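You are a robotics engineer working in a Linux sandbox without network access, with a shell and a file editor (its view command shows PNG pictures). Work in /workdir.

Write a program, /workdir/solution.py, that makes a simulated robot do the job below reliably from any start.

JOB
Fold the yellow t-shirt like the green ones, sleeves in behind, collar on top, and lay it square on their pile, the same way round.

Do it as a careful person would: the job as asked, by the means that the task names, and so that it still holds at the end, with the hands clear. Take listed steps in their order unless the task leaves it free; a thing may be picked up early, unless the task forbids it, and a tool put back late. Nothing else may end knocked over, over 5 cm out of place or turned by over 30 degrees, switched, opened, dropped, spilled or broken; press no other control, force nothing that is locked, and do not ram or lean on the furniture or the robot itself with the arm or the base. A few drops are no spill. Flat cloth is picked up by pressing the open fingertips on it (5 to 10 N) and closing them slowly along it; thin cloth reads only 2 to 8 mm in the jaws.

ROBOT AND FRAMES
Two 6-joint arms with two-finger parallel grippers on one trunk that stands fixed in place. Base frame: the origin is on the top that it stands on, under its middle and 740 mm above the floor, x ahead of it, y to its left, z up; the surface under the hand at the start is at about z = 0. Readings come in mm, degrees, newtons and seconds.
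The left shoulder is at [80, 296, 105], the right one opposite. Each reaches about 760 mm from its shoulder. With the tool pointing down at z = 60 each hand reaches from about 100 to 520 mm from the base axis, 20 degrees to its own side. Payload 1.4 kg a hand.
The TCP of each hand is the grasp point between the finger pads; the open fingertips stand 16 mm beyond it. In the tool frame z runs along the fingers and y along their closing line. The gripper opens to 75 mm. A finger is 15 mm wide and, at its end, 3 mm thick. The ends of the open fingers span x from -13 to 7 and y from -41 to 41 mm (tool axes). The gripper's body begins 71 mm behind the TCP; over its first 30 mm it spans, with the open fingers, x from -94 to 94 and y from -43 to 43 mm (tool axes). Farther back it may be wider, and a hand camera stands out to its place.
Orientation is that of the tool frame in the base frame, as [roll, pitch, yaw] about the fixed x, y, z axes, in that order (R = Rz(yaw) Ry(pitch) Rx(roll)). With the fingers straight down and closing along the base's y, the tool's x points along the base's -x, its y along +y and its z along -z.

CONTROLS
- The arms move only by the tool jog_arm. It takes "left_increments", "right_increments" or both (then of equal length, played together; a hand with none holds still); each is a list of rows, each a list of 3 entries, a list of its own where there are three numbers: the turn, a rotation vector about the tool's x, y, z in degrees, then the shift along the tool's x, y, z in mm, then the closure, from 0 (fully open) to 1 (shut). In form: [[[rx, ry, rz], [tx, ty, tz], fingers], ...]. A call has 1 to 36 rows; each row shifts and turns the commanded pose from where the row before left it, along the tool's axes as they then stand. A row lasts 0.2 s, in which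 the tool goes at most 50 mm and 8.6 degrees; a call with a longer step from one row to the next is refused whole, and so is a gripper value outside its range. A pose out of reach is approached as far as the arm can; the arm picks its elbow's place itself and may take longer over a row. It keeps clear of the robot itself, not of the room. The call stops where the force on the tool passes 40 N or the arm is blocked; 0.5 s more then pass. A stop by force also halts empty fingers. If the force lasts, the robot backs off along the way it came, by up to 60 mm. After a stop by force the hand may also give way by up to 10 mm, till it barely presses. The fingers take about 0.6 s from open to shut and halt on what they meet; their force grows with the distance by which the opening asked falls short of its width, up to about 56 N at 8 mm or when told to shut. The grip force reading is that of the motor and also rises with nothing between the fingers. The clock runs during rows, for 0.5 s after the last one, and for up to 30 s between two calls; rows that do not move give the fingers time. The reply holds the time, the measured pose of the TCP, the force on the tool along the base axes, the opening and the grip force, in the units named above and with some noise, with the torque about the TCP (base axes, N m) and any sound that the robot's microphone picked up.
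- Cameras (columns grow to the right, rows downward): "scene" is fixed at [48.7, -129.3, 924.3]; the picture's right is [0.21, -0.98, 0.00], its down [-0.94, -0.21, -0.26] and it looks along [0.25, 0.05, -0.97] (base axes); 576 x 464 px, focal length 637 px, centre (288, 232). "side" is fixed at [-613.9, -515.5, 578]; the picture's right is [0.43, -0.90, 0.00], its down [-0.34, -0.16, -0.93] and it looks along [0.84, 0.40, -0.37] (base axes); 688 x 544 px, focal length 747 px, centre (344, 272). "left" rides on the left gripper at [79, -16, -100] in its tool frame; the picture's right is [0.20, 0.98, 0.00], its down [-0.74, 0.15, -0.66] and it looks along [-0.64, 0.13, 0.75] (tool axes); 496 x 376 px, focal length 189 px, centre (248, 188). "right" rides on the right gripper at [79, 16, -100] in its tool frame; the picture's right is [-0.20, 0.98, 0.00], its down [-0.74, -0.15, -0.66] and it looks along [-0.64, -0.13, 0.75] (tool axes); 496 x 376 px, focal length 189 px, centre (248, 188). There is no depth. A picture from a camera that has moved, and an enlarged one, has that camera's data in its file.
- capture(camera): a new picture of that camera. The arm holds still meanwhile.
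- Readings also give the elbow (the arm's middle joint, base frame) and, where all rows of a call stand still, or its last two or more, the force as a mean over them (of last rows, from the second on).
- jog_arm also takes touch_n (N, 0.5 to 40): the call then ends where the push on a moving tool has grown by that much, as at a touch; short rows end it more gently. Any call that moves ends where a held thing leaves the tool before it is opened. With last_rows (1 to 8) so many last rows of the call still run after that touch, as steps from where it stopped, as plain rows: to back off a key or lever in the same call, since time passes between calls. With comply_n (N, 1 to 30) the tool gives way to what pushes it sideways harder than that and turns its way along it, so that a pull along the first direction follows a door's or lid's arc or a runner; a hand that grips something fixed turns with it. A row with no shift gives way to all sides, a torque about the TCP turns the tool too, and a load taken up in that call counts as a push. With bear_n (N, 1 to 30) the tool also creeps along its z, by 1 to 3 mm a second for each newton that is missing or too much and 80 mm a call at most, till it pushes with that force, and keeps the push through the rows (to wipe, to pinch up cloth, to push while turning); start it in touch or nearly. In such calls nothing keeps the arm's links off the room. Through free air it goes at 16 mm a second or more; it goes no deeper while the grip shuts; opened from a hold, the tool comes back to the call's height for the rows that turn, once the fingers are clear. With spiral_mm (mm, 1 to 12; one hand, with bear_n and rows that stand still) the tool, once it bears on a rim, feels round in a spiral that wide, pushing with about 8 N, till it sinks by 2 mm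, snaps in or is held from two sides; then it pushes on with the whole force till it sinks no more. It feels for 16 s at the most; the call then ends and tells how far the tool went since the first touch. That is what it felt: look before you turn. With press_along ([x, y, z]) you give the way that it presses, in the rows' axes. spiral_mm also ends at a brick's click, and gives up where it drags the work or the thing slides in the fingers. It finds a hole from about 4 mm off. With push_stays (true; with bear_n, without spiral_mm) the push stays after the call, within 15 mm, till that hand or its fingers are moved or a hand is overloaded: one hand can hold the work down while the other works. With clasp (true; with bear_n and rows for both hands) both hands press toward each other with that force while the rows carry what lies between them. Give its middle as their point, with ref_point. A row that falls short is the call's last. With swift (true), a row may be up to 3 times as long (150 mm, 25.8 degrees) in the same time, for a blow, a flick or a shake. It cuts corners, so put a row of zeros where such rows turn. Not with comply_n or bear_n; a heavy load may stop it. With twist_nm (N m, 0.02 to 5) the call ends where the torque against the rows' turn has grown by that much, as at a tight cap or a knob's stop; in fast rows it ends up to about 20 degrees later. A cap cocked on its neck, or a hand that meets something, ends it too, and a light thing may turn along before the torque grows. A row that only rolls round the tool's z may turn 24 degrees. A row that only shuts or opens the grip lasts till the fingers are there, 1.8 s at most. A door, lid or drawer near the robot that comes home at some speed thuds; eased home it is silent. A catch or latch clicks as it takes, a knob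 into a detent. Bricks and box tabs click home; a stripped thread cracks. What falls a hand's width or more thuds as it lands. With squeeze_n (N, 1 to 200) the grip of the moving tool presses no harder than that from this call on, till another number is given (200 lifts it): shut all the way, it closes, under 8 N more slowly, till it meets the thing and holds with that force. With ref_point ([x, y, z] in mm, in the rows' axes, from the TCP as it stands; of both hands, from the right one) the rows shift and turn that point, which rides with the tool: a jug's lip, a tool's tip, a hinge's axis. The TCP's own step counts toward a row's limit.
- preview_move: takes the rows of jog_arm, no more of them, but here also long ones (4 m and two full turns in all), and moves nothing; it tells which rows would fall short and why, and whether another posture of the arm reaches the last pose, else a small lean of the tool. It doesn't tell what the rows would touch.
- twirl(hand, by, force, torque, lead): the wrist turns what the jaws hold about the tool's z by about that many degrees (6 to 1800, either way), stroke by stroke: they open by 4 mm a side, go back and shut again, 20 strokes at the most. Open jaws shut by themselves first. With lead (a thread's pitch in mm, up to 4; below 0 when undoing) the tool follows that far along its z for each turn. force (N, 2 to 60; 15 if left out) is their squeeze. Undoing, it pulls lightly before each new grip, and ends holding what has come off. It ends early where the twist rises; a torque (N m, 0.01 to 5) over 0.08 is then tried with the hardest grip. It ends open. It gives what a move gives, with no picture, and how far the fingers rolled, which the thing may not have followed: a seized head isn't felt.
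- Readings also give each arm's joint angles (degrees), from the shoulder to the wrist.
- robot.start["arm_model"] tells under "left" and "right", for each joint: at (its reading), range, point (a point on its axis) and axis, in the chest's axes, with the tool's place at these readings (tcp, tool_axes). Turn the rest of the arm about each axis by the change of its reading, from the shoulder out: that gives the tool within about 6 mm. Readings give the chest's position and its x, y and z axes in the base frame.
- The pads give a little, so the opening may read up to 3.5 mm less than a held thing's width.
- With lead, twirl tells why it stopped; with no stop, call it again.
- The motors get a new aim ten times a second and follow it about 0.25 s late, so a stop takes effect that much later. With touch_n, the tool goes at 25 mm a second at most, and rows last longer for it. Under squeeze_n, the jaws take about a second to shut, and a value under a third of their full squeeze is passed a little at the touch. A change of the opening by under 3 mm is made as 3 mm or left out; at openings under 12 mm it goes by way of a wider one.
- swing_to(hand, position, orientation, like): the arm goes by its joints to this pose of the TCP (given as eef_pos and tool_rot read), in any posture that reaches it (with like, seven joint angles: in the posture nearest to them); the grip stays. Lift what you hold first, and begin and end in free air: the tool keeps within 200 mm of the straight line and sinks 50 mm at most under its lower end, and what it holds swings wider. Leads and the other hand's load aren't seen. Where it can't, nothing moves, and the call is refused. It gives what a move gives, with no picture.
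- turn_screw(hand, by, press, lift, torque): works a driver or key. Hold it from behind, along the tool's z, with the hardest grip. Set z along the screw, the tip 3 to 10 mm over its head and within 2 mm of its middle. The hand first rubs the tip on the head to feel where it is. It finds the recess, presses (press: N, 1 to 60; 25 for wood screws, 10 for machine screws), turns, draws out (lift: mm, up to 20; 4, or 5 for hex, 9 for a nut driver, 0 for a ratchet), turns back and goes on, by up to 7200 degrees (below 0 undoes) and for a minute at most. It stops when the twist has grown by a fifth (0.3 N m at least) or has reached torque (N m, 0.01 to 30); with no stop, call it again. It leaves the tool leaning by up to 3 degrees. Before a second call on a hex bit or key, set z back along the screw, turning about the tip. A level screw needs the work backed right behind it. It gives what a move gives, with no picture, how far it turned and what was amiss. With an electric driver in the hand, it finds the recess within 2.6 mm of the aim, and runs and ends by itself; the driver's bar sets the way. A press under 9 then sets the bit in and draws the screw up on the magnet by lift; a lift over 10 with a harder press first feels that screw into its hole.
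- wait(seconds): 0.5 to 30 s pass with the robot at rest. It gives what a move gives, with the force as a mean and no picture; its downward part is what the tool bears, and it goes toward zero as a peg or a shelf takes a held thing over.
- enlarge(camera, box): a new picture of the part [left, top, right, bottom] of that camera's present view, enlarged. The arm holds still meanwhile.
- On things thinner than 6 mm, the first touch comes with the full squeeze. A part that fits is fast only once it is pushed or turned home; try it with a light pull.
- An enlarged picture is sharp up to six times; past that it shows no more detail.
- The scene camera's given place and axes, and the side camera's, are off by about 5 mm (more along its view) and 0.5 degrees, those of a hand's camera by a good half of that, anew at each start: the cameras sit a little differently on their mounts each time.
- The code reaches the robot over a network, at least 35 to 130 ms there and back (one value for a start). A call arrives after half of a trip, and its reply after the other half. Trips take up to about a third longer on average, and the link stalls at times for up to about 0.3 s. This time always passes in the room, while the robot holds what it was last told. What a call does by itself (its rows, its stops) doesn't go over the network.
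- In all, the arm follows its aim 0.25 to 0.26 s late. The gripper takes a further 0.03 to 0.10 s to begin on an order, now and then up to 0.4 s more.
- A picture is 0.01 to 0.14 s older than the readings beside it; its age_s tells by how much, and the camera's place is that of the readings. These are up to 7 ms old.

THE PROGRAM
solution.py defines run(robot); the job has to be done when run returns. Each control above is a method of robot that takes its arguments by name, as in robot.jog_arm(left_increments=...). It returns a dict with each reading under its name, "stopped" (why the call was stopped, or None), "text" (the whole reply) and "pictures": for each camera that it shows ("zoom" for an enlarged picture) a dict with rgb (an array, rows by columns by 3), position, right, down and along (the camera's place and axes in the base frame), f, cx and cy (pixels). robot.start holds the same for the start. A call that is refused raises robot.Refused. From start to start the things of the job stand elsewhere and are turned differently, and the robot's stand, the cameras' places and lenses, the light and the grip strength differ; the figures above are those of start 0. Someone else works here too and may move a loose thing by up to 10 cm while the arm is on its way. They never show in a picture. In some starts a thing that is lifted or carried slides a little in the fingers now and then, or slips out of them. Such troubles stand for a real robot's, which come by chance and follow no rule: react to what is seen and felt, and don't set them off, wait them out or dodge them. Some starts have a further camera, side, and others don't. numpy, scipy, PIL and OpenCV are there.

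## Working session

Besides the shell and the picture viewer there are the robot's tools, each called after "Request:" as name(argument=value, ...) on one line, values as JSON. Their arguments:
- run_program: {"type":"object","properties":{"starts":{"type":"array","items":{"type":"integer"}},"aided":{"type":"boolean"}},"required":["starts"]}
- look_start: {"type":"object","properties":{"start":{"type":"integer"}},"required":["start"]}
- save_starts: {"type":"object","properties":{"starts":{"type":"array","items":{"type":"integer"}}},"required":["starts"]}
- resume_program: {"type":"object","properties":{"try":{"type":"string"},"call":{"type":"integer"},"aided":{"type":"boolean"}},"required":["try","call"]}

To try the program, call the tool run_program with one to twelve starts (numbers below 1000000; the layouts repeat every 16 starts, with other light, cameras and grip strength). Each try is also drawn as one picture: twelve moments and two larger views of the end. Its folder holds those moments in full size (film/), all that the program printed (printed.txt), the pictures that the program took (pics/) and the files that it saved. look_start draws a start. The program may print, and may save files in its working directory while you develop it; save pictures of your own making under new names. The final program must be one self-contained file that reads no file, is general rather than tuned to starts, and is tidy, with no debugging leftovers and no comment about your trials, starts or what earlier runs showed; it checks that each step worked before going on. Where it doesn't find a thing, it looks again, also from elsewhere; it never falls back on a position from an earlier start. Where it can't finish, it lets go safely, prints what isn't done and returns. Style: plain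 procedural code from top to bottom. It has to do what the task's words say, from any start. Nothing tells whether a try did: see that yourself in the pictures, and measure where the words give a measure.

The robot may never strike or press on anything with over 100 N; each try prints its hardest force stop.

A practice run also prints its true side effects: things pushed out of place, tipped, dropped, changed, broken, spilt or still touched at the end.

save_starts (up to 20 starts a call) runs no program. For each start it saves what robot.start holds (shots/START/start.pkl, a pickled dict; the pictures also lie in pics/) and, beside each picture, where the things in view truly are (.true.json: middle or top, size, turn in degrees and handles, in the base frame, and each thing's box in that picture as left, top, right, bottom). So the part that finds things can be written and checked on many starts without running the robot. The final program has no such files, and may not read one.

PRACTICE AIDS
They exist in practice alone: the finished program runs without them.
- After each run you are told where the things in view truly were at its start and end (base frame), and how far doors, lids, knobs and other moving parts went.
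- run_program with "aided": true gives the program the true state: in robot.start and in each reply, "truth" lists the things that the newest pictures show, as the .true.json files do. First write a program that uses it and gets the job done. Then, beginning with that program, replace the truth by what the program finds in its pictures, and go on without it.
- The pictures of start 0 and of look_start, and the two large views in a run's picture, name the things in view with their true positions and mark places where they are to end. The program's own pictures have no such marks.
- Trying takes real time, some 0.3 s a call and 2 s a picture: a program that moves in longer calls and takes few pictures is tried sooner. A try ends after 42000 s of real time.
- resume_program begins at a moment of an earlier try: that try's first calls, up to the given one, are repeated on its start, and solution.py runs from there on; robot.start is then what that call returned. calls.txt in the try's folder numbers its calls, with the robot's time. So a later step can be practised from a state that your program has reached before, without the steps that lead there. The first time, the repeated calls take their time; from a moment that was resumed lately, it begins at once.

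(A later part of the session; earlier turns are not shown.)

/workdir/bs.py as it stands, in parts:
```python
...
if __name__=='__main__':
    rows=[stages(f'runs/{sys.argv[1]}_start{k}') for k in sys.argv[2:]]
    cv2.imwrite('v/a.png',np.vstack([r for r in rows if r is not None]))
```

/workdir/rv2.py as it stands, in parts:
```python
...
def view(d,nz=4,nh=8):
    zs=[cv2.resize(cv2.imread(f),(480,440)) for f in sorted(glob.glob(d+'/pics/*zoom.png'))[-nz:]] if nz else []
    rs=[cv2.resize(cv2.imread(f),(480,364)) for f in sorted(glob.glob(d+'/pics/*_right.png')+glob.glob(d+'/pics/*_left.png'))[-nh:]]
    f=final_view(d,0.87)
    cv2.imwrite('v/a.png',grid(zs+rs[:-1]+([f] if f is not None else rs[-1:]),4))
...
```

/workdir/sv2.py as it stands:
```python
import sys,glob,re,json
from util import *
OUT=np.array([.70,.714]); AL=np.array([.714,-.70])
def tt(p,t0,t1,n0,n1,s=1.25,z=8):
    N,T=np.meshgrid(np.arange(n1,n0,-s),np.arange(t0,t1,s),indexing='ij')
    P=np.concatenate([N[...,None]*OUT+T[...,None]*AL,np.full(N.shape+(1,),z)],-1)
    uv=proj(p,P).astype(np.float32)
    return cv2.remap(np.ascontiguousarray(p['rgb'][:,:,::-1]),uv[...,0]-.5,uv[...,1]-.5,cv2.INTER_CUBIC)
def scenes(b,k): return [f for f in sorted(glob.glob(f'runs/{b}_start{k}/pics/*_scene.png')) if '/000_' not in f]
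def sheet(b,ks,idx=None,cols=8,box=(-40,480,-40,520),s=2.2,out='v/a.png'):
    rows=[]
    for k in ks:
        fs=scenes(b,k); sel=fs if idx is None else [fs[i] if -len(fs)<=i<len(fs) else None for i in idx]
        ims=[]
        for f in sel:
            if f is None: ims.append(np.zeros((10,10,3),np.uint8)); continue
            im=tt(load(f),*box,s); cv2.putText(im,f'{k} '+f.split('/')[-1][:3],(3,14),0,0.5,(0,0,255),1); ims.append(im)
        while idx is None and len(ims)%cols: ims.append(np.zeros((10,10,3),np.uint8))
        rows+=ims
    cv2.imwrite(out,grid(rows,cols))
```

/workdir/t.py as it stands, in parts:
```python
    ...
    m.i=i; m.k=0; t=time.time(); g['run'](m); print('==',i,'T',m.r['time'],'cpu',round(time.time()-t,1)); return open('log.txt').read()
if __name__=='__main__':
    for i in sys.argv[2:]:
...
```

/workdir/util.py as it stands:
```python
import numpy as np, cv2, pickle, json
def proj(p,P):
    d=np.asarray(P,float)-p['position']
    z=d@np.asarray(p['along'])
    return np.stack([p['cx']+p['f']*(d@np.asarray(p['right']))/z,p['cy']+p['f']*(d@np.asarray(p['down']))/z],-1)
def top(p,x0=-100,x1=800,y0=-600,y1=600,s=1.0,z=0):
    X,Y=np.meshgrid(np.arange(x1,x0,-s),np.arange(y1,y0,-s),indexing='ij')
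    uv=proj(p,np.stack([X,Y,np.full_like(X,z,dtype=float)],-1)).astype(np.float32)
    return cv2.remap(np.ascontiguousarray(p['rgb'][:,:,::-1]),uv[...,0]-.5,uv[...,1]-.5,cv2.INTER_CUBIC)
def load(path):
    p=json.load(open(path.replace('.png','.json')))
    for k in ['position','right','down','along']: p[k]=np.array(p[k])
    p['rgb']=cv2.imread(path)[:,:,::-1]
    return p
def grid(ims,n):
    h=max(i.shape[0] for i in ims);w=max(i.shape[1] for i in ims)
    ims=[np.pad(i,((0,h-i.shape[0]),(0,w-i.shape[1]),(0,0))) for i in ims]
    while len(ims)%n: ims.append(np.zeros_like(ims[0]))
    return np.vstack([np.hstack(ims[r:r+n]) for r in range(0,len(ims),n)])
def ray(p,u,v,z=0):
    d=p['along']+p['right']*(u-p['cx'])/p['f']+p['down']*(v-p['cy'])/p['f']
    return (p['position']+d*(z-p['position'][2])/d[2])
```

Request:
run_program(starts=[80,83,81,86,91,95], aided=true)

```text
start 80: the program ran to its end; ended at 435 s after 231 calls; force stops 0; side effects: none; picture: runs/036_start80/film.png
truly, at the start (base frame, mm): yellow stamped t-shirt middle [228.0, -173.0, 30.0], its own corners (two of the hem, then the upper outer ends) [[195.0, -189.0, 2.0], [161.0, -141.0, 2.0], [174.0, -181.0, 23.0], [252.0, -148.0, 2.0]], the middle of its top edge [207.0, -104.0, 2.0], 21% lying open; folded green t-shirt middle [449.0, -400.0, 31.0], turned -61.0 degrees; folded green t-shirt middle [455.0, -392.0, 10.0], turned -63.0 degrees
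truly, at the end (base frame, mm): yellow stamped t-shirt middle [270.0, -83.0, 17.0], its own corners (two of the hem, then the upper outer ends) [[254.0, -300.0, 7.0], [185.0, -195.0, 2.0], [234.0, 47.0, 1.0], [377.0, 18.0, 14.0]], the middle of its top edge [287.0, 21.0, 4.0], 33% lying open; folded green t-shirt middle [446.0, -380.0, 31.0], turned -52.0 degrees; folded green t-shirt middle [455.0, -386.0, 10.0], turned -61.0 degrees
Not done: time cap

start 83: the program ran to its end; ended at 428 s after 242 calls; force stops 0; side effects: none; picture: runs/036_start83/film.png
truly, at the start (base frame, mm): yellow stamped t-shirt middle [228.0, -173.0, 30.0], its own corners (two of the hem, then the upper outer ends) [[195.0, -189.0, 2.0], [161.0, -141.0, 2.0], [174.0, -181.0, 23.0], [252.0, -148.0, 2.0]], the middle of its top edge [207.0, -104.0, 2.0], 21% lying open; folded green t-shirt middle [450.0, -426.0, 31.0], turned -71.0 degrees; folded green t-shirt middle [453.0, -417.0, 10.0], turned -73.0 degrees
truly, at the end (base frame, mm): yellow stamped t-shirt middle [330.0, 22.0, 14.0], its own corners (two of the hem, then the upper outer ends) [[394.0, 97.0, 9.0], [424.0, 51.0, 13.0], [375.0, -14.0, 1.0], [238.0, 94.0, 1.0]], the middle of its top edge [414.0, 85.0, 29.0], 27% lying open; folded green t-shirt middle [450.0, -426.0, 31.0], turned -71.0 degrees; folded green t-shirt middle [453.0, -417.0, 10.0], turned -73.0 degrees
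Not done: time cap

start 81: the program ran to its end; ended at 306 s after 205 calls; force stops 1, the hardest at 40 N; side effects: none; picture: runs/036_start81/film.png
truly, at the start (base frame, mm): yellow stamped t-shirt middle [228.0, -173.0, 30.0], its own corners (two of the hem, then the upper outer ends) [[195.0, -189.0, 2.0], [161.0, -141.0, 2.0], [174.0, -181.0, 23.0], [252.0, -148.0, 2.0]], the middle of its top edge [207.0, -104.0, 2.0], 21% lying open; folded green t-shirt middle [397.0, -492.0, 31.0], turned -24.0 degrees; folded green t-shirt middle [397.0, -480.0, 10.0], turned -27.0 degrees
truly, at the end (base frame, mm): yellow stamped t-shirt middle [414.0, -511.0, 61.0], its own corners (two of the hem, then the upper outer ends) [[475.0, -569.0, 13.0], [442.0, -427.0, 47.0], [477.0, -549.0, 66.0], [392.0, -496.0, 43.0]], the middle of its top edge [457.0, -416.0, 47.0], 24% lying open; folded green t-shirt middle [404.0, -485.0, 31.0], turned -29.0 degrees; folded green t-shirt middle [413.0, -485.0, 10.0], turned -26.0 degrees
The t-shirt lies folded on the pile.

start 86: the program ran to its end; ended at 429 s after 248 calls; force stops 0; side effects: fair pile was pushed out of place; picture: runs/036_start86/film.png
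truly, at the start (base frame, mm): yellow stamped t-shirt middle [228.0, -173.0, 30.0], its own corners (two of the hem, then the upper outer ends) [[195.0, -189.0, 2.0], [161.0, -141.0, 2.0], [174.0, -181.0, 23.0], [252.0, -148.0, 2.0]], the middle of its top edge [207.0, -104.0, 2.0], 21% lying open; folded green t-shirt middle [525.0, -378.0, 31.0], turned -11.0 degrees; folded green t-shirt middle [524.0, -370.0, 10.0], turned -14.0 degrees
truly, at the end (base frame, mm): yellow stamped t-shirt middle [272.0, -53.0, 13.0], its own corners (two of the hem, then the upper outer ends) [[88.0, 111.0, 6.0], [307.0, 131.0, 2.0], [283.0, -104.0, 8.0], [290.0, -37.0, 10.0]], the middle of its top edge [391.0, -192.0, 16.0], 47% lying open; folded green t-shirt middle [541.0, -400.0, 10.0], turned -21.0 degrees
Not done: time cap

start 91: the program ran to its end; ended at 215 s after 140 calls; force stops 0; side effects: none; picture: runs/036_start91/film.png
truly, at the start (base frame, mm): yellow stamped t-shirt middle [228.0, -173.0, 30.0], its own corners (two of the hem, then the upper outer ends) [[195.0, -189.0, 2.0], [161.0, -141.0, 2.0], [174.0, -181.0, 23.0], [252.0, -148.0, 2.0]], the middle of its top edge [207.0, -104.0, 2.0], 21% lying open; folded green t-shirt middle [469.0, -441.0, 31.0], turned -32.0 degrees; folded green t-shirt middle [468.0, -425.0, 10.0], turned -35.0 degrees
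truly, at the end (base frame, mm): yellow stamped t-shirt middle [460.0, -441.0, 56.0], its own corners (two of the hem, then the upper outer ends) [[507.0, -344.0, 51.0], [531.0, -385.0, 53.0], [506.0, -459.0, 57.0], [401.0, -425.0, 50.0]], the middle of its top edge [516.0, -350.0, 59.0], 25% lying open; folded green t-shirt middle [471.0, -428.0, 31.0], turned -34.0 degrees; folded green t-shirt middle [470.0, -407.0, 10.0], turned -33.0 degrees
The t-shirt lies folded on the pile.

start 95: the program ran to its end; ended at 424 s after 235 calls; force stops 1, the hardest at 40 N; side effects: none; picture: runs/036_start95/film.png
truly, at the start (base frame, mm): yellow stamped t-shirt middle [228.0, -173.0, 30.0], its own corners (two of the hem, then the upper outer ends) [[195.0, -189.0, 2.0], [161.0, -141.0, 2.0], [174.0, -181.0, 23.0], [252.0, -148.0, 2.0]], the middle of its top edge [207.0, -104.0, 2.0], 21% lying open; folded green t-shirt middle [479.0, -364.0, 31.0], turned -40.0 degrees; folded green t-shirt middle [482.0, -350.0, 10.0], turned -42.0 degrees
truly, at the end (base frame, mm): yellow stamped t-shirt middle [329.0, -2.0, 7.0], its own corners (two of the hem, then the upper outer ends) [[315.0, 240.0, 14.0], [210.0, 105.0, 2.0], [261.0, -131.0, 7.0], [549.0, 51.0, 16.0]], the middle of its top edge [422.0, -163.0, 2.0], 76% lying open; folded green t-shirt middle [479.0, -364.0, 31.0], turned -40.0 degrees; folded green t-shirt middle [482.0, -350.0, 10.0], turned -42.0 degrees
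Not done: time cap
```

```bash
cd /workdir && for k in 80 83 81 86 91 95; do echo == $k; grep "LOOK\|BOX\|THICK\|drawn\|STOP\|REACH\|ARMS\|left behind\|FINAL\|FAULT\|BAD\|UNFIN\|BACK\|OFF\|NO GRIP" runs/036_start$k/log.txt | cut -c1-150 | uniq; done
```

```text
== 80
LOOK 2.5 area 31 print 0 []
LOOK 32.1 area 101 print 0 ['ends']
LOOK 52.1 area 137 print 0 ['ends', 'hem']
BOX 118.8 [315.  31.] 39 [210. 185.] 1.0 7
  left behind -21.905379847132753
BOX 163.3 [ 467. -389.] 38 [216. 195.] 0.99 6
FINAL [14.  4.] 11 [216. 195.]
BOX 163.3 [ 467. -389.] 38 [216. 195.] 0.99 6
FINAL [14.  4.] 11 [216. 195.]
FAULT 163.3 the t-shirt lies askew on the pile
LOOK 177.8 area 40 print 0 []
  drawn 177.8 348
  drawn 196.2 417
  drawn 215.3 404
LOOK 234.7 area 56 print 0 ['drawn', 'ends']
  drawn 246.9 424
  THICK ['right']
  drawn 268.8 429
  drawn 283.1 422
LOOK 301.0 area 100 print 0 ['drawn', 'ends']
ARMS 3.0 4 16 [[313, 176, 126, 0, 0, 6], [253, 10, 125, 4, 0, 3]]
LOOK 321.8 area 87 print 0 ['drawn', 'ends', 'ends']
LOOK 340.5 area 82 print 123 ['drawn', 'ends', 'ends', 'hem']
  THICK ['left']
ARMS -34.0 2 14 [[328, 208, 97, 0, 0, 41], [288, 61, 93, 6, 0, -3]]
STOP None ['row 2 (row 2: the arm would meet the other arm; short by 13.0 mm and 1.0 degrees)', 'row 2 (row 2: the arm would meet the other arm; short
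ARMS -3.0 0 14 [[327, 240, 95, -1, 1, 42], [262, 64, 84, 4, 0, -3]]
STOP None ['row 1 (row 1: the arm would meet the other arm; short by 42.0 mm and 1.0 degrees)'] [([334.0, 238.0, 98.0], [-0.3, -1.0, -2.9]), ([261.0, 
ARMS -24.0 0 19 [[309, 250, 121, 1, 1, 40], [261, 74, 44, 3, 0, -3]]
STOP None ['row 1 (row 1: the arm would meet the other arm; short by 34.0 mm and 4.0 degrees)'] [([334.0, 238.0, 98.0], [0.7, -1.2, 0.2])]
LOOK 371.6 area 79 print 104 ['drawn', 'ends', 'ends', 'hem', 'ends']
  drawn 384.5 413
  drawn 398.6 393
  THICK ['right']
  drawn 419.5 359
UNFINISHED time cap
== 83
LOOK 2.4 area 30 print 0 []
LOOK 46.3 area 110 print 0 ['ends']
LOOK 65.7 area 119 print 0 ['ends', 'hem']
LOOK 85.3 area 131 print 0 ['ends', 'hem', 'hem']
  THICK ['left', 'right']
LOOK 112.8 area 117 print 0 ['ends', 'hem', 'hem', 'ends']
LOOK 132.4 area 137 print 0 ['ends', 'hem', 'hem', 'ends', 'hem']
BOX 188.8 [313.  22.] 41 [423. 171.] 0.98 11
BOX 215.0 [326.  46.] 39 [213. 213.] 0.93 13
BAD FOLD 215.0
LOOK 215.0 area 42 print 320 []
  drawn 228.1 432
LOOK 246.3 area 74 print 10 ['drawn', 'ends']
ARMS 15.0 11 14 [[313, 146, 83, -3, -3, -48], [119, 59, 83, 0, 0, 75]]
ARMS -46.0 3 15 [[304, 103, 150, 4, 0, -53], [172, 51, 150, 5, 0, 81]]
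LOOK 266.9 area 109 print 337 ['drawn', 'ends', 'hem']
LOOK 286.7 area 106 print 216 ['drawn', 'ends', 'hem', 'ends']
  THICK ['left', 'right']
LOOK 319.9 area 92 print 0 ['drawn', 'ends', 'hem', 'ends', 'ends']
LOOK 339.6 area 133 print 0 ['drawn', 'ends', 'hem', 'ends', 'ends', 'hem']
BOX 408.1 [333.  31.] 48 [207. 210.] 0.94 12
BAD FOLD 408.1
LOOK 408.1 area 41 print 344 []
  THICK ['right']
UNFINISHED time cap
== 81
LOOK 2.4 area 30 print 0 []
LOOK 31.1 area 114 print 0 ['ends']
LOOK 50.2 area 132 print 0 ['ends', 'hem']
BOX 152.1 [316.  25.] 42 [208. 194.] 0.99 9
  left behind 30.341268372867784
BOX 217.6 [325.  13.] 41 [211. 193.] 0.99 8
STOP stopped in row 3 (left hand): the force on the tool passed its limit at 40 N (the readings are from after the stop); the commanded pose is now th
  left behind -26.16599200293535
REACH left -8.4 [ 287. -451.  228.  108.   -4.   19.    1.]
REACH left -5.4 [ 288. -450.  220.  107.   -2.   12.    1.]
BOX 254.5 [ 405. -364.] 65 [211. 191.] 0.95 13
FINAL [14. -4.] 0 [211. 191.]
BOX 254.5 [ 405. -364.] 65 [211. 191.] 0.95 13
FINAL [14. -4.] 0 [211. 191.]
BACK 282.3 [ 27. -27.]
BACK 302.0 [  6. -15.]
BOX 302.0 [ 422. -494.] 63 [217. 183.] 0.96 8
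FINAL [14. -4.] -4 [217. 183.]
FAULT 302.0 None
== 86
LOOK 2.6 area 31 print 0 []
LOOK 33.4 area 106 print 0 ['ends']
LOOK 52.5 area 135 print 0 ['ends', 'hem']
BOX 132.1 [325.  39.] 40 [209. 183.] 0.99 11
  left behind -11.456063733344504
REACH left -14.8 [ 441. -391.  224.  108.   -4.   20.    1.]
STOP None ['row 14 (row 14: the arm is stretched; short by 4.0 mm and 1.0 degrees)'] [([440.0, -383.0, 248.0], [-5.0, 7.8, 0.2]), ([537.0, -400.0, 228
REACH left -18.4 [ 440. -383.   70.   86.   -2.   18.    1.]
BOX 202.0 [ 488. -361.] 58 [140. 178.] 0.84 10
FINAL [-75.   3.] -24 [140. 178.]
BOX 202.0 [ 488. -361.] 58 [140. 178.] 0.84 10
FINAL [-75.   3.] -24 [140. 178.]
BACK 226.9 [ 3. 10.]
FAULT 226.9 the t-shirt is not the same way round as the others
LOOK 230.5 area 8 print 0 []
LOOK 267.2 area 70 print 0 ['ends']
  THICK ['right']
ARMS -5.0 3 15 [[340, 143, 120, 1, 0, -5], [283, -2, 122, 4, 0, 14]]
STOP None ['row 4 (row 4: the arm would meet the other arm; short by 12.0 mm and 1.0 degrees)', 'row 4 (row 4: the arm would meet the other arm; short
ARMS 1.0 0 1 [[349, 142, 70, 0, -1, -5], [272, 0, 70, 3, 1, 14]]
LOOK 291.0 area 59 print 0 ['ends', 'ends']
LOOK 309.9 area 40 print 5 ['ends', 'ends', 'ends']
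  THICK ['right']
  drawn 329.4 440
LOOK 346.9 area 57 print 5 ['drawn', 'ends']
  drawn 359.1 429
  THICK ['right']
  drawn 382.0 401
  drawn 397.1 401
LOOK 416.1 area 68 print 0 ['drawn', 'ends']
UNFINISHED time cap
== 91
LOOK 2.6 area 31 print 0 []
LOOK 32.2 area 111 print 0 ['ends']
LOOK 52.0 area 134 print 0 ['ends', 'hem']
BOX 121.1 [319.  28.] 45 [208. 168.] 1.0 11
  left behind -40.861899589354366
BOX 187.6 [ 474. -347.] 57 [210. 175.] 0.9 7
FINAL [-7. -1.] 4 [210. 175.]
BOX 187.6 [ 474. -347.] 57 [210. 175.] 0.9 7
FINAL [-7. -1.] 4 [210. 175.]
BACK 211.8 [ 1. 11.]
BOX 211.8 [ 470. -429.] 61 [211. 174.] 0.91 9
FINAL [-7.  0.] 1 [211. 174.]
FAULT 211.8 None
== 95
LOOK 2.6 area 30 print 0 []
LOOK 33.0 area 103 print 0 ['ends']
LOOK 53.2 area 139 print 0 ['ends', 'hem']
ARMS 20.0 0 13 [[357, 232, 5, 2, 4, -58], [101, 106, 11, -4, 3, 36]]
BOX 129.5 [332.  18.] 47 [209. 195.] 0.97 11
STOP None ["row 1 (row 1: the arm can't take that pose from this posture; short by 0.0 mm and 3.0 degr"] [([422.0, 25.0, 9.0], [-0.8, -0.1, 0.8])]
  left behind 32.88362612666589
BOX 180.6 [327.  16.] 63 [217. 173.] 0.91 9
STOP stopped in row 3 (left hand): the force on the tool passed its limit at 40 N (the readings are from after the stop); the commanded pose is now th
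  left behind -21.96589026697796
REACH left -38.3 [ 395. -431.  229.   96.   16. -105.    1.]
STOP None ['row 7 (row 7: joint 6 at its end (1 is at the shoulder); short by 3.0 mm and 4.0 degrees)'] [([278.0, -35.0, 189.0], [4.7, -3.6, 3.9]), ([
REACH left -2.8 [ 278.  -35.  182.   31.    7. -118.    1.]
REACH left -2.7 [ 276.  -19.  127.   29.    7. -118.    1.]
FAULT 223.1 the t-shirt is not on the pile
LOOK 226.5 area 32 print 0 []
  THICK ['left']
LOOK 265.1 area 48 print 0 ['ends']
  drawn 277.9 350
  drawn 293.2 439
  THICK ['left']
LOOK 323.0 area 67 print 318 ['drawn', 'ends']
  THICK ['left', 'right']
ARMS -46.0 4 15 [[279, 125, 147, 3, 0, -13], [267, 20, 147, 9, 1, -19]]
STOP None ['row 4 (row 4: the arm would meet the other arm; short by 31.0 mm and 3.0 degrees)'] [([289.0, 121.0, 102.0], [0.1, 1.6, -7.6]), ([217.0, 4
ARMS -17.0 0 1 [[289, 121, 70, 0, 0, -12], [217, 44, 86, 5, 2, -19]]
STOP None ['row 1 (row 1: the arm would meet the other arm; short by 21.0 mm and 0.0 degrees)'] [([289.0, 122.0, 94.0], [2.2, -1.0, 3.4])]
ARMS -8.0 0 14 [[285, 136, 148, 2, 0, -12], [218, 30, 140, 7, 2, -19]]
STOP stopped in row 2 (left hand): the arm was blocked (arm near the other arm); the commanded pose is now the measured one ['row 2 (row 2: the arm wo
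ARMS -1.0 0 16 [[278, 165, 124, 1, 0, -12], [215, 42, 92, 5, 2, -19]]
LOOK 355.6 area 59 print 332 ['drawn', 'ends', 'ends']
  THICK ['left', 'right']
LOOK 381.9 area 88 print 0 ['drawn', 'ends', 'ends', 'ends']
ARMS 5.0 2 14 [[322, 194, 121, -3, 0, -53], [184, 45, 121, 3, 0, 42]]
LOOK 402.1 area 119 print 340 ['drawn', 'ends', 'ends', 'ends', 'hem']
  THICK ['left', 'right']
ARMS -34.0 2 14 [[311, 182, 93, 0, 0, 9], [270, 49, 94, 4, 0, 5]]
STOP None ['row 2 (row 2: the arm would meet the other arm; short by 9.0 mm and 1.0 degrees)'] [([327.0, 193.0, 35.0], [2.2, 0.9, -3.6]), ([238.0, 72.
ARMS 3.0 0 13 [[316, 206, 92, 0, 1, 9], [239, 55, 98, 4, 0, 5]]
STOP None ['row 1 (row 1: the arm would meet the other arm; short by 49.0 mm and 1.0 degrees)', 'row 1 (row 1: the arm would meet the other arm; short
UNFINISHED time cap
ARMS 6.0 0 13 [[320, 196, 106, -2, 1, 9], [235, 65, 106, 5, 0, 5]]
```

```bash
cd /workdir && cat > bs2.py <<'E'
from sv2 import *
import sys
def stages(d):
    k=d.split('start')[1]; b=d[5:8]
    calls=open(d+'/calls.txt').read()
    zs=sorted(glob.glob(d+'/pics/*_zoom.png')+glob.glob(d+'/pics/*_left.png'))
    return calls
if __name__=='__main__':
    for k in sys.argv[2:]:
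        d=f'runs/{sys.argv[1]}_start{k}'
        print(k,' '.join(f.split('/')[-1][:-4].replace('_scene','s').replace('_right','r').replace('_left','l').replace('_zoom','z') for f in sorted(glob.glob(d+'/pics/*.png'))))
E
python bs2.py 036 80 81 86 91 95; head -c 600 runs/036_start80/calls.txt
```

```text
80 000l 000r 000s 000_side 002s 009s 020s 031s 034l 035r 039s 041s 043s 047s 051l 052r 054l 058s 060s 062s 065s 068l 074r 078s 084s 086r 089r 093l 099r 103s 105z 106r 107l 110z 111r 112l 118r 126s 134s 142s 153s 158s 171s 179s 189s 200s 209s 231s 236s 243s 255s
81 000l 000r 000s 000_side 002s 009s 019s 030s 034l 035r 041l 043l 045l 051s 054l 055r 058l 064l 066l 070s 072s 075s 079l 080r 082l 084l 088s 090s 092s 096s 099l 105r 109s 115s 117r 120r 122r 139r 141r 143r 148l 153r 156r 159s 164s 168l 174r 177s 179z 180r 181l 184z 185r 186l 192r 216r 234r
86 000l 000r 000s 000_side 002s 009s 022s 033s 036l 037r 040r 043s 045s 047s 051s 055l 056r 058l 060l 064s 066s 068s 072s 075l 078l 084r 086r 090s 096s 098r 100r 103r 119r 121r 126l 128l 130l 136r 138r 141s 150r 173r 175s 181s 192s 208s 219s 230s 239s 244s 257s 264s 275s
91 000l 000r 000s 000_side 002s 009s 021s 032s 035l 036r 039l 042s 044s 046s 049s 053l 054r 056l 060s 062s 064s 068s 071l 077r 081s 087s 089r 092r 094r 109r 111r 116l 122r 125s 127z 128r 129l 132z 133r 134l 140r 162r
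95 000l 000r 000s 000_side 002s 009s 019s 030s 034l 035r 037r 041s 043s 045s 048s 052l 053r 055l 057l 061s 063s 065s 069s 072l 078r 082s 088s 090r 093r 097l 103r 110r 112r 115r 118s 124s 128l 134r 136r 138r 142s 151r 153s 159s 175s 180s 188s 203s 224s 240s 248s
1 2.5 s jog_arm
2 2.6 s capture
3 5.2 s jog_arm
4 6.3 s jog_arm
5 8.5 s jog_arm
6 14.3 s jog_arm
7 14.3 s capture
8 17.1 s jog_arm
9 18.4 s jog_arm
10 20.5 s jog_arm
11 24.5 s jog_arm
12 25.2 s jog_arm
13 27.6 s jog_arm
14 29.0 s jog_arm
15 32.1 s jog_arm
16 32.1 s capture
17 36.2 s jog_arm
18 37.9 s jog_arm
19 40.0 s jog_arm
20 43.6 s jog_arm
21 46.8 s jog_arm
22 48.6 s jog_arm
23 52.1 s jog_arm
24 52.2 s capture
25 55.9 s jog_arm
26 57.0 s jog_arm
27 57.1 s capture
28 57.1 s capture
29 59.3 s jog_arm
30 61.5 s jog_arm
31 61.5 s capture
32 62.7 s jog_arm
33 62.7 s capture
34 64.1 s jog_arm
35
```

View /workdir/runs/036_start91/film.png

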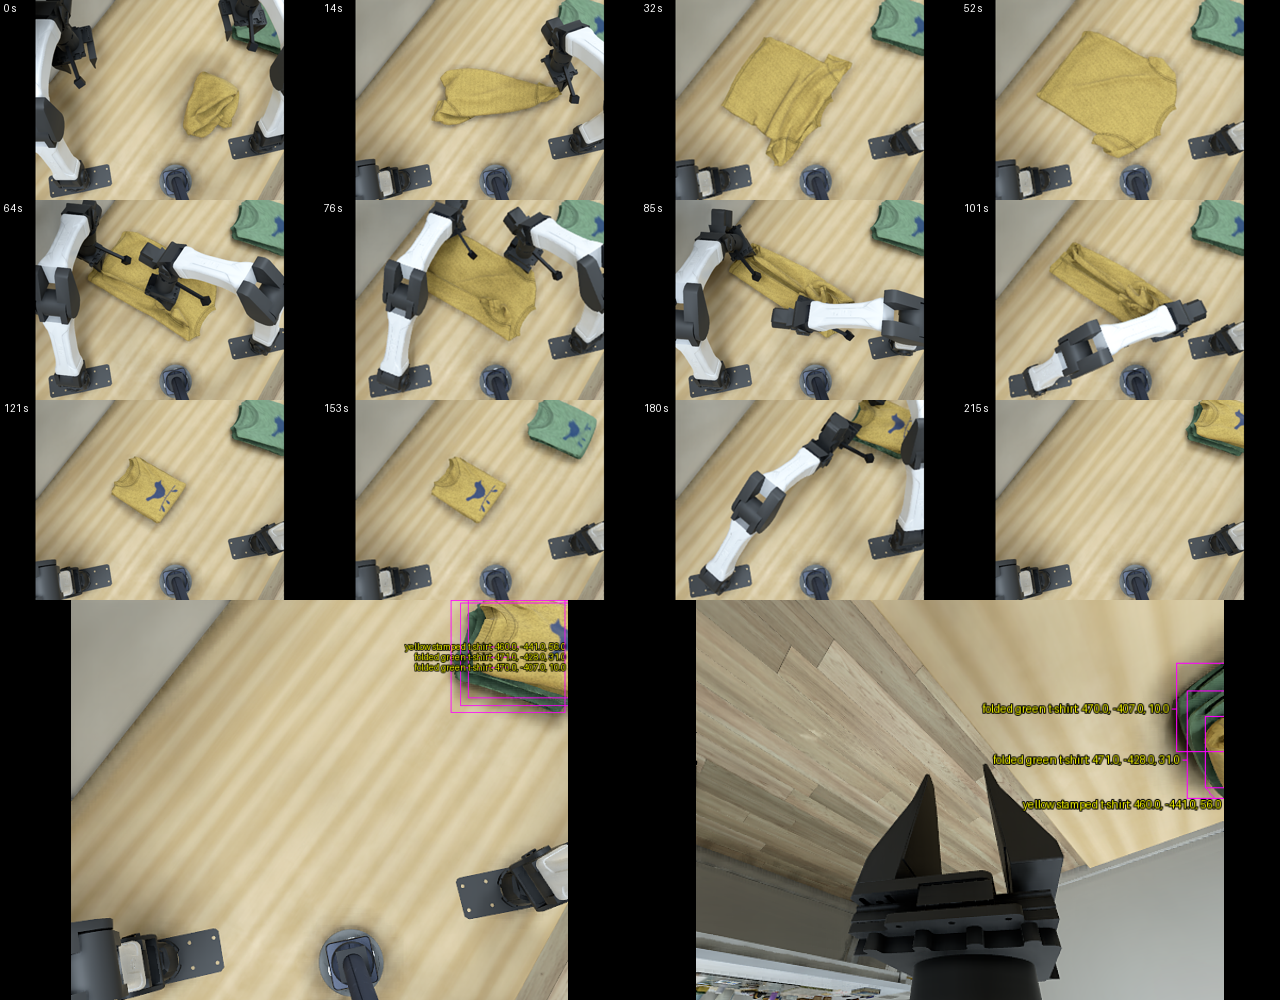

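View /workdir/runs/036_start81/film.png

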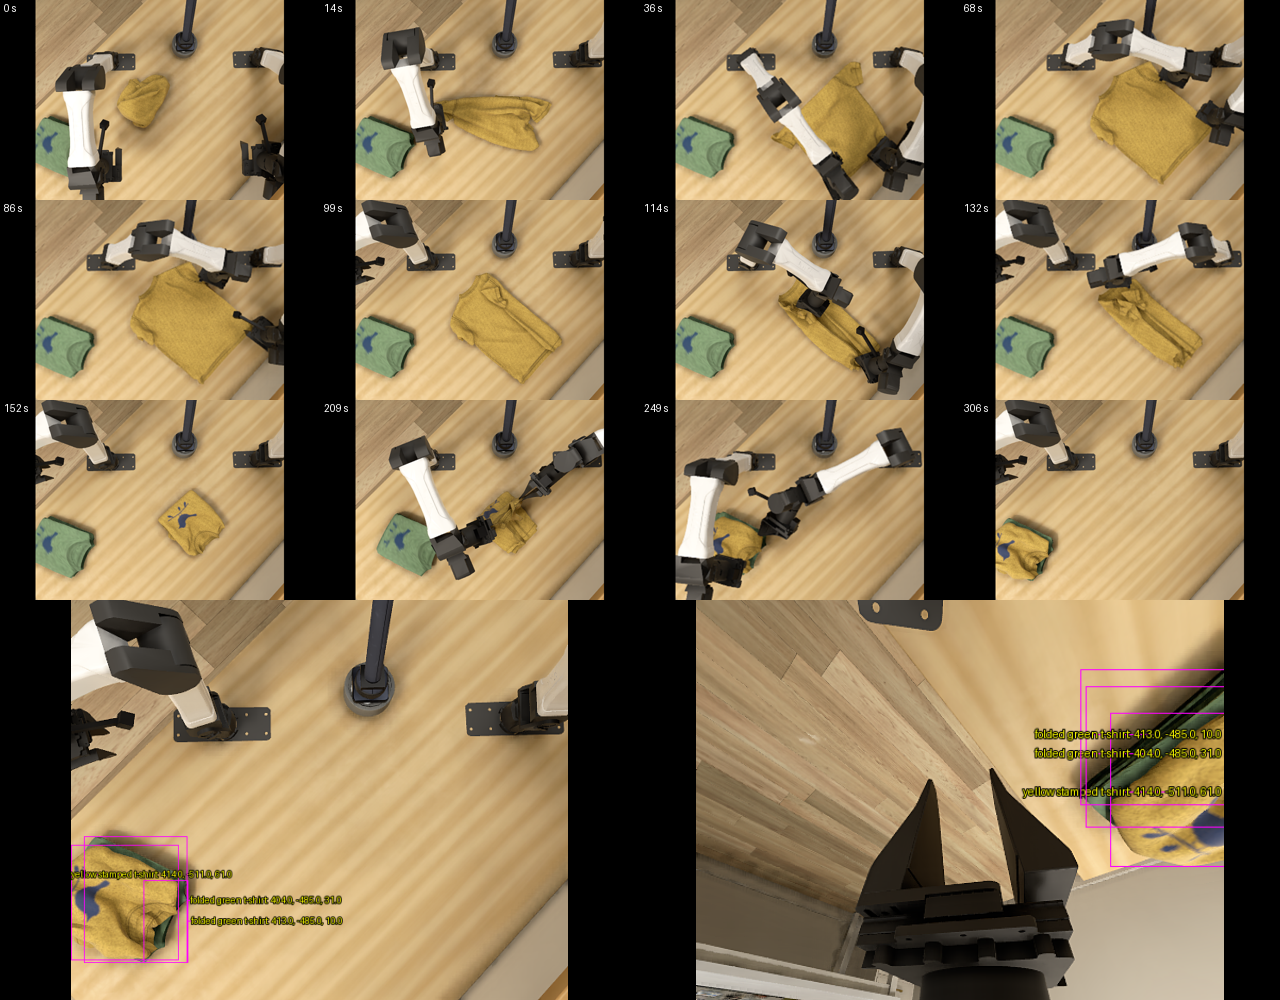

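```bash
cd /workdir && cat > mv.py <<'E'
from sv2 import *
import sys
def im_of(d,tag,size=330):
    f=glob.glob(f"{d}/pics/{tag[:3]}_{dict(s='scene',r='right',l='left',z='zoom',v='right')[tag[3]]}.png")[0]
    if tag[3]=='s': im=cv2.resize(tt(load(f),50,390,40,400,1.0),(size,size))
    elif tag[3]=='v':
        im=cv2.imread(f); h=cv2.cvtColor(im,cv2.COLOR_BGR2HSV).astype(int); m=(im[...,0].astype(int)>im[...,2]+12)&(h[...,1]>70)&(h[...,2]>40); m[260:]=0
        y,x=(np.median(np.nonzero(m),axis=1) if m.sum()>5 else (150,150)); x=int(np.clip(x,95,400)); y=int(np.clip(y,95,280))
        im=cv2.resize(im[y-95:y+95,x-95:x+95],(size,size),interpolation=cv2.INTER_CUBIC)
    elif tag[3] in 'rl': im=cv2.resize(cv2.imread(f)[:300,80:420],(size,size))
    else: im=cv2.resize(cv2.imread(f),(size,size))
    cv2.putText(im,d.split('start')[1]+' '+tag,(3,18),0,0.6,(0,0,255),2); return im
if __name__=='__main__':
    cols=int(sys.argv[2]); ims=[]; d=None
    for a in sys.argv[3:]:
        if a.isdigit():
            while len(ims)%cols: ims.append(np.zeros((2000//cols,2000//cols,3),np.uint8))
            d=f'runs/{sys.argv[1]}_start{a}'
        else: ims.append(im_of(d,a,2000//cols))
    cv2.imwrite('v/a.png',grid(ims,cols))
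E
python mv.py 036 7 80 078s 084s 103s 105z 110z 111r 118v 91 081s 087s 125s 127z 132z 140v 162v 81 115s 159s 164s 177s 184z 192v 234v 86 090s 096s 141s 150v 173v 175s 181s 95 082s 088s 118s 124s 142s 151r 153s
```

```text
(no output)
```

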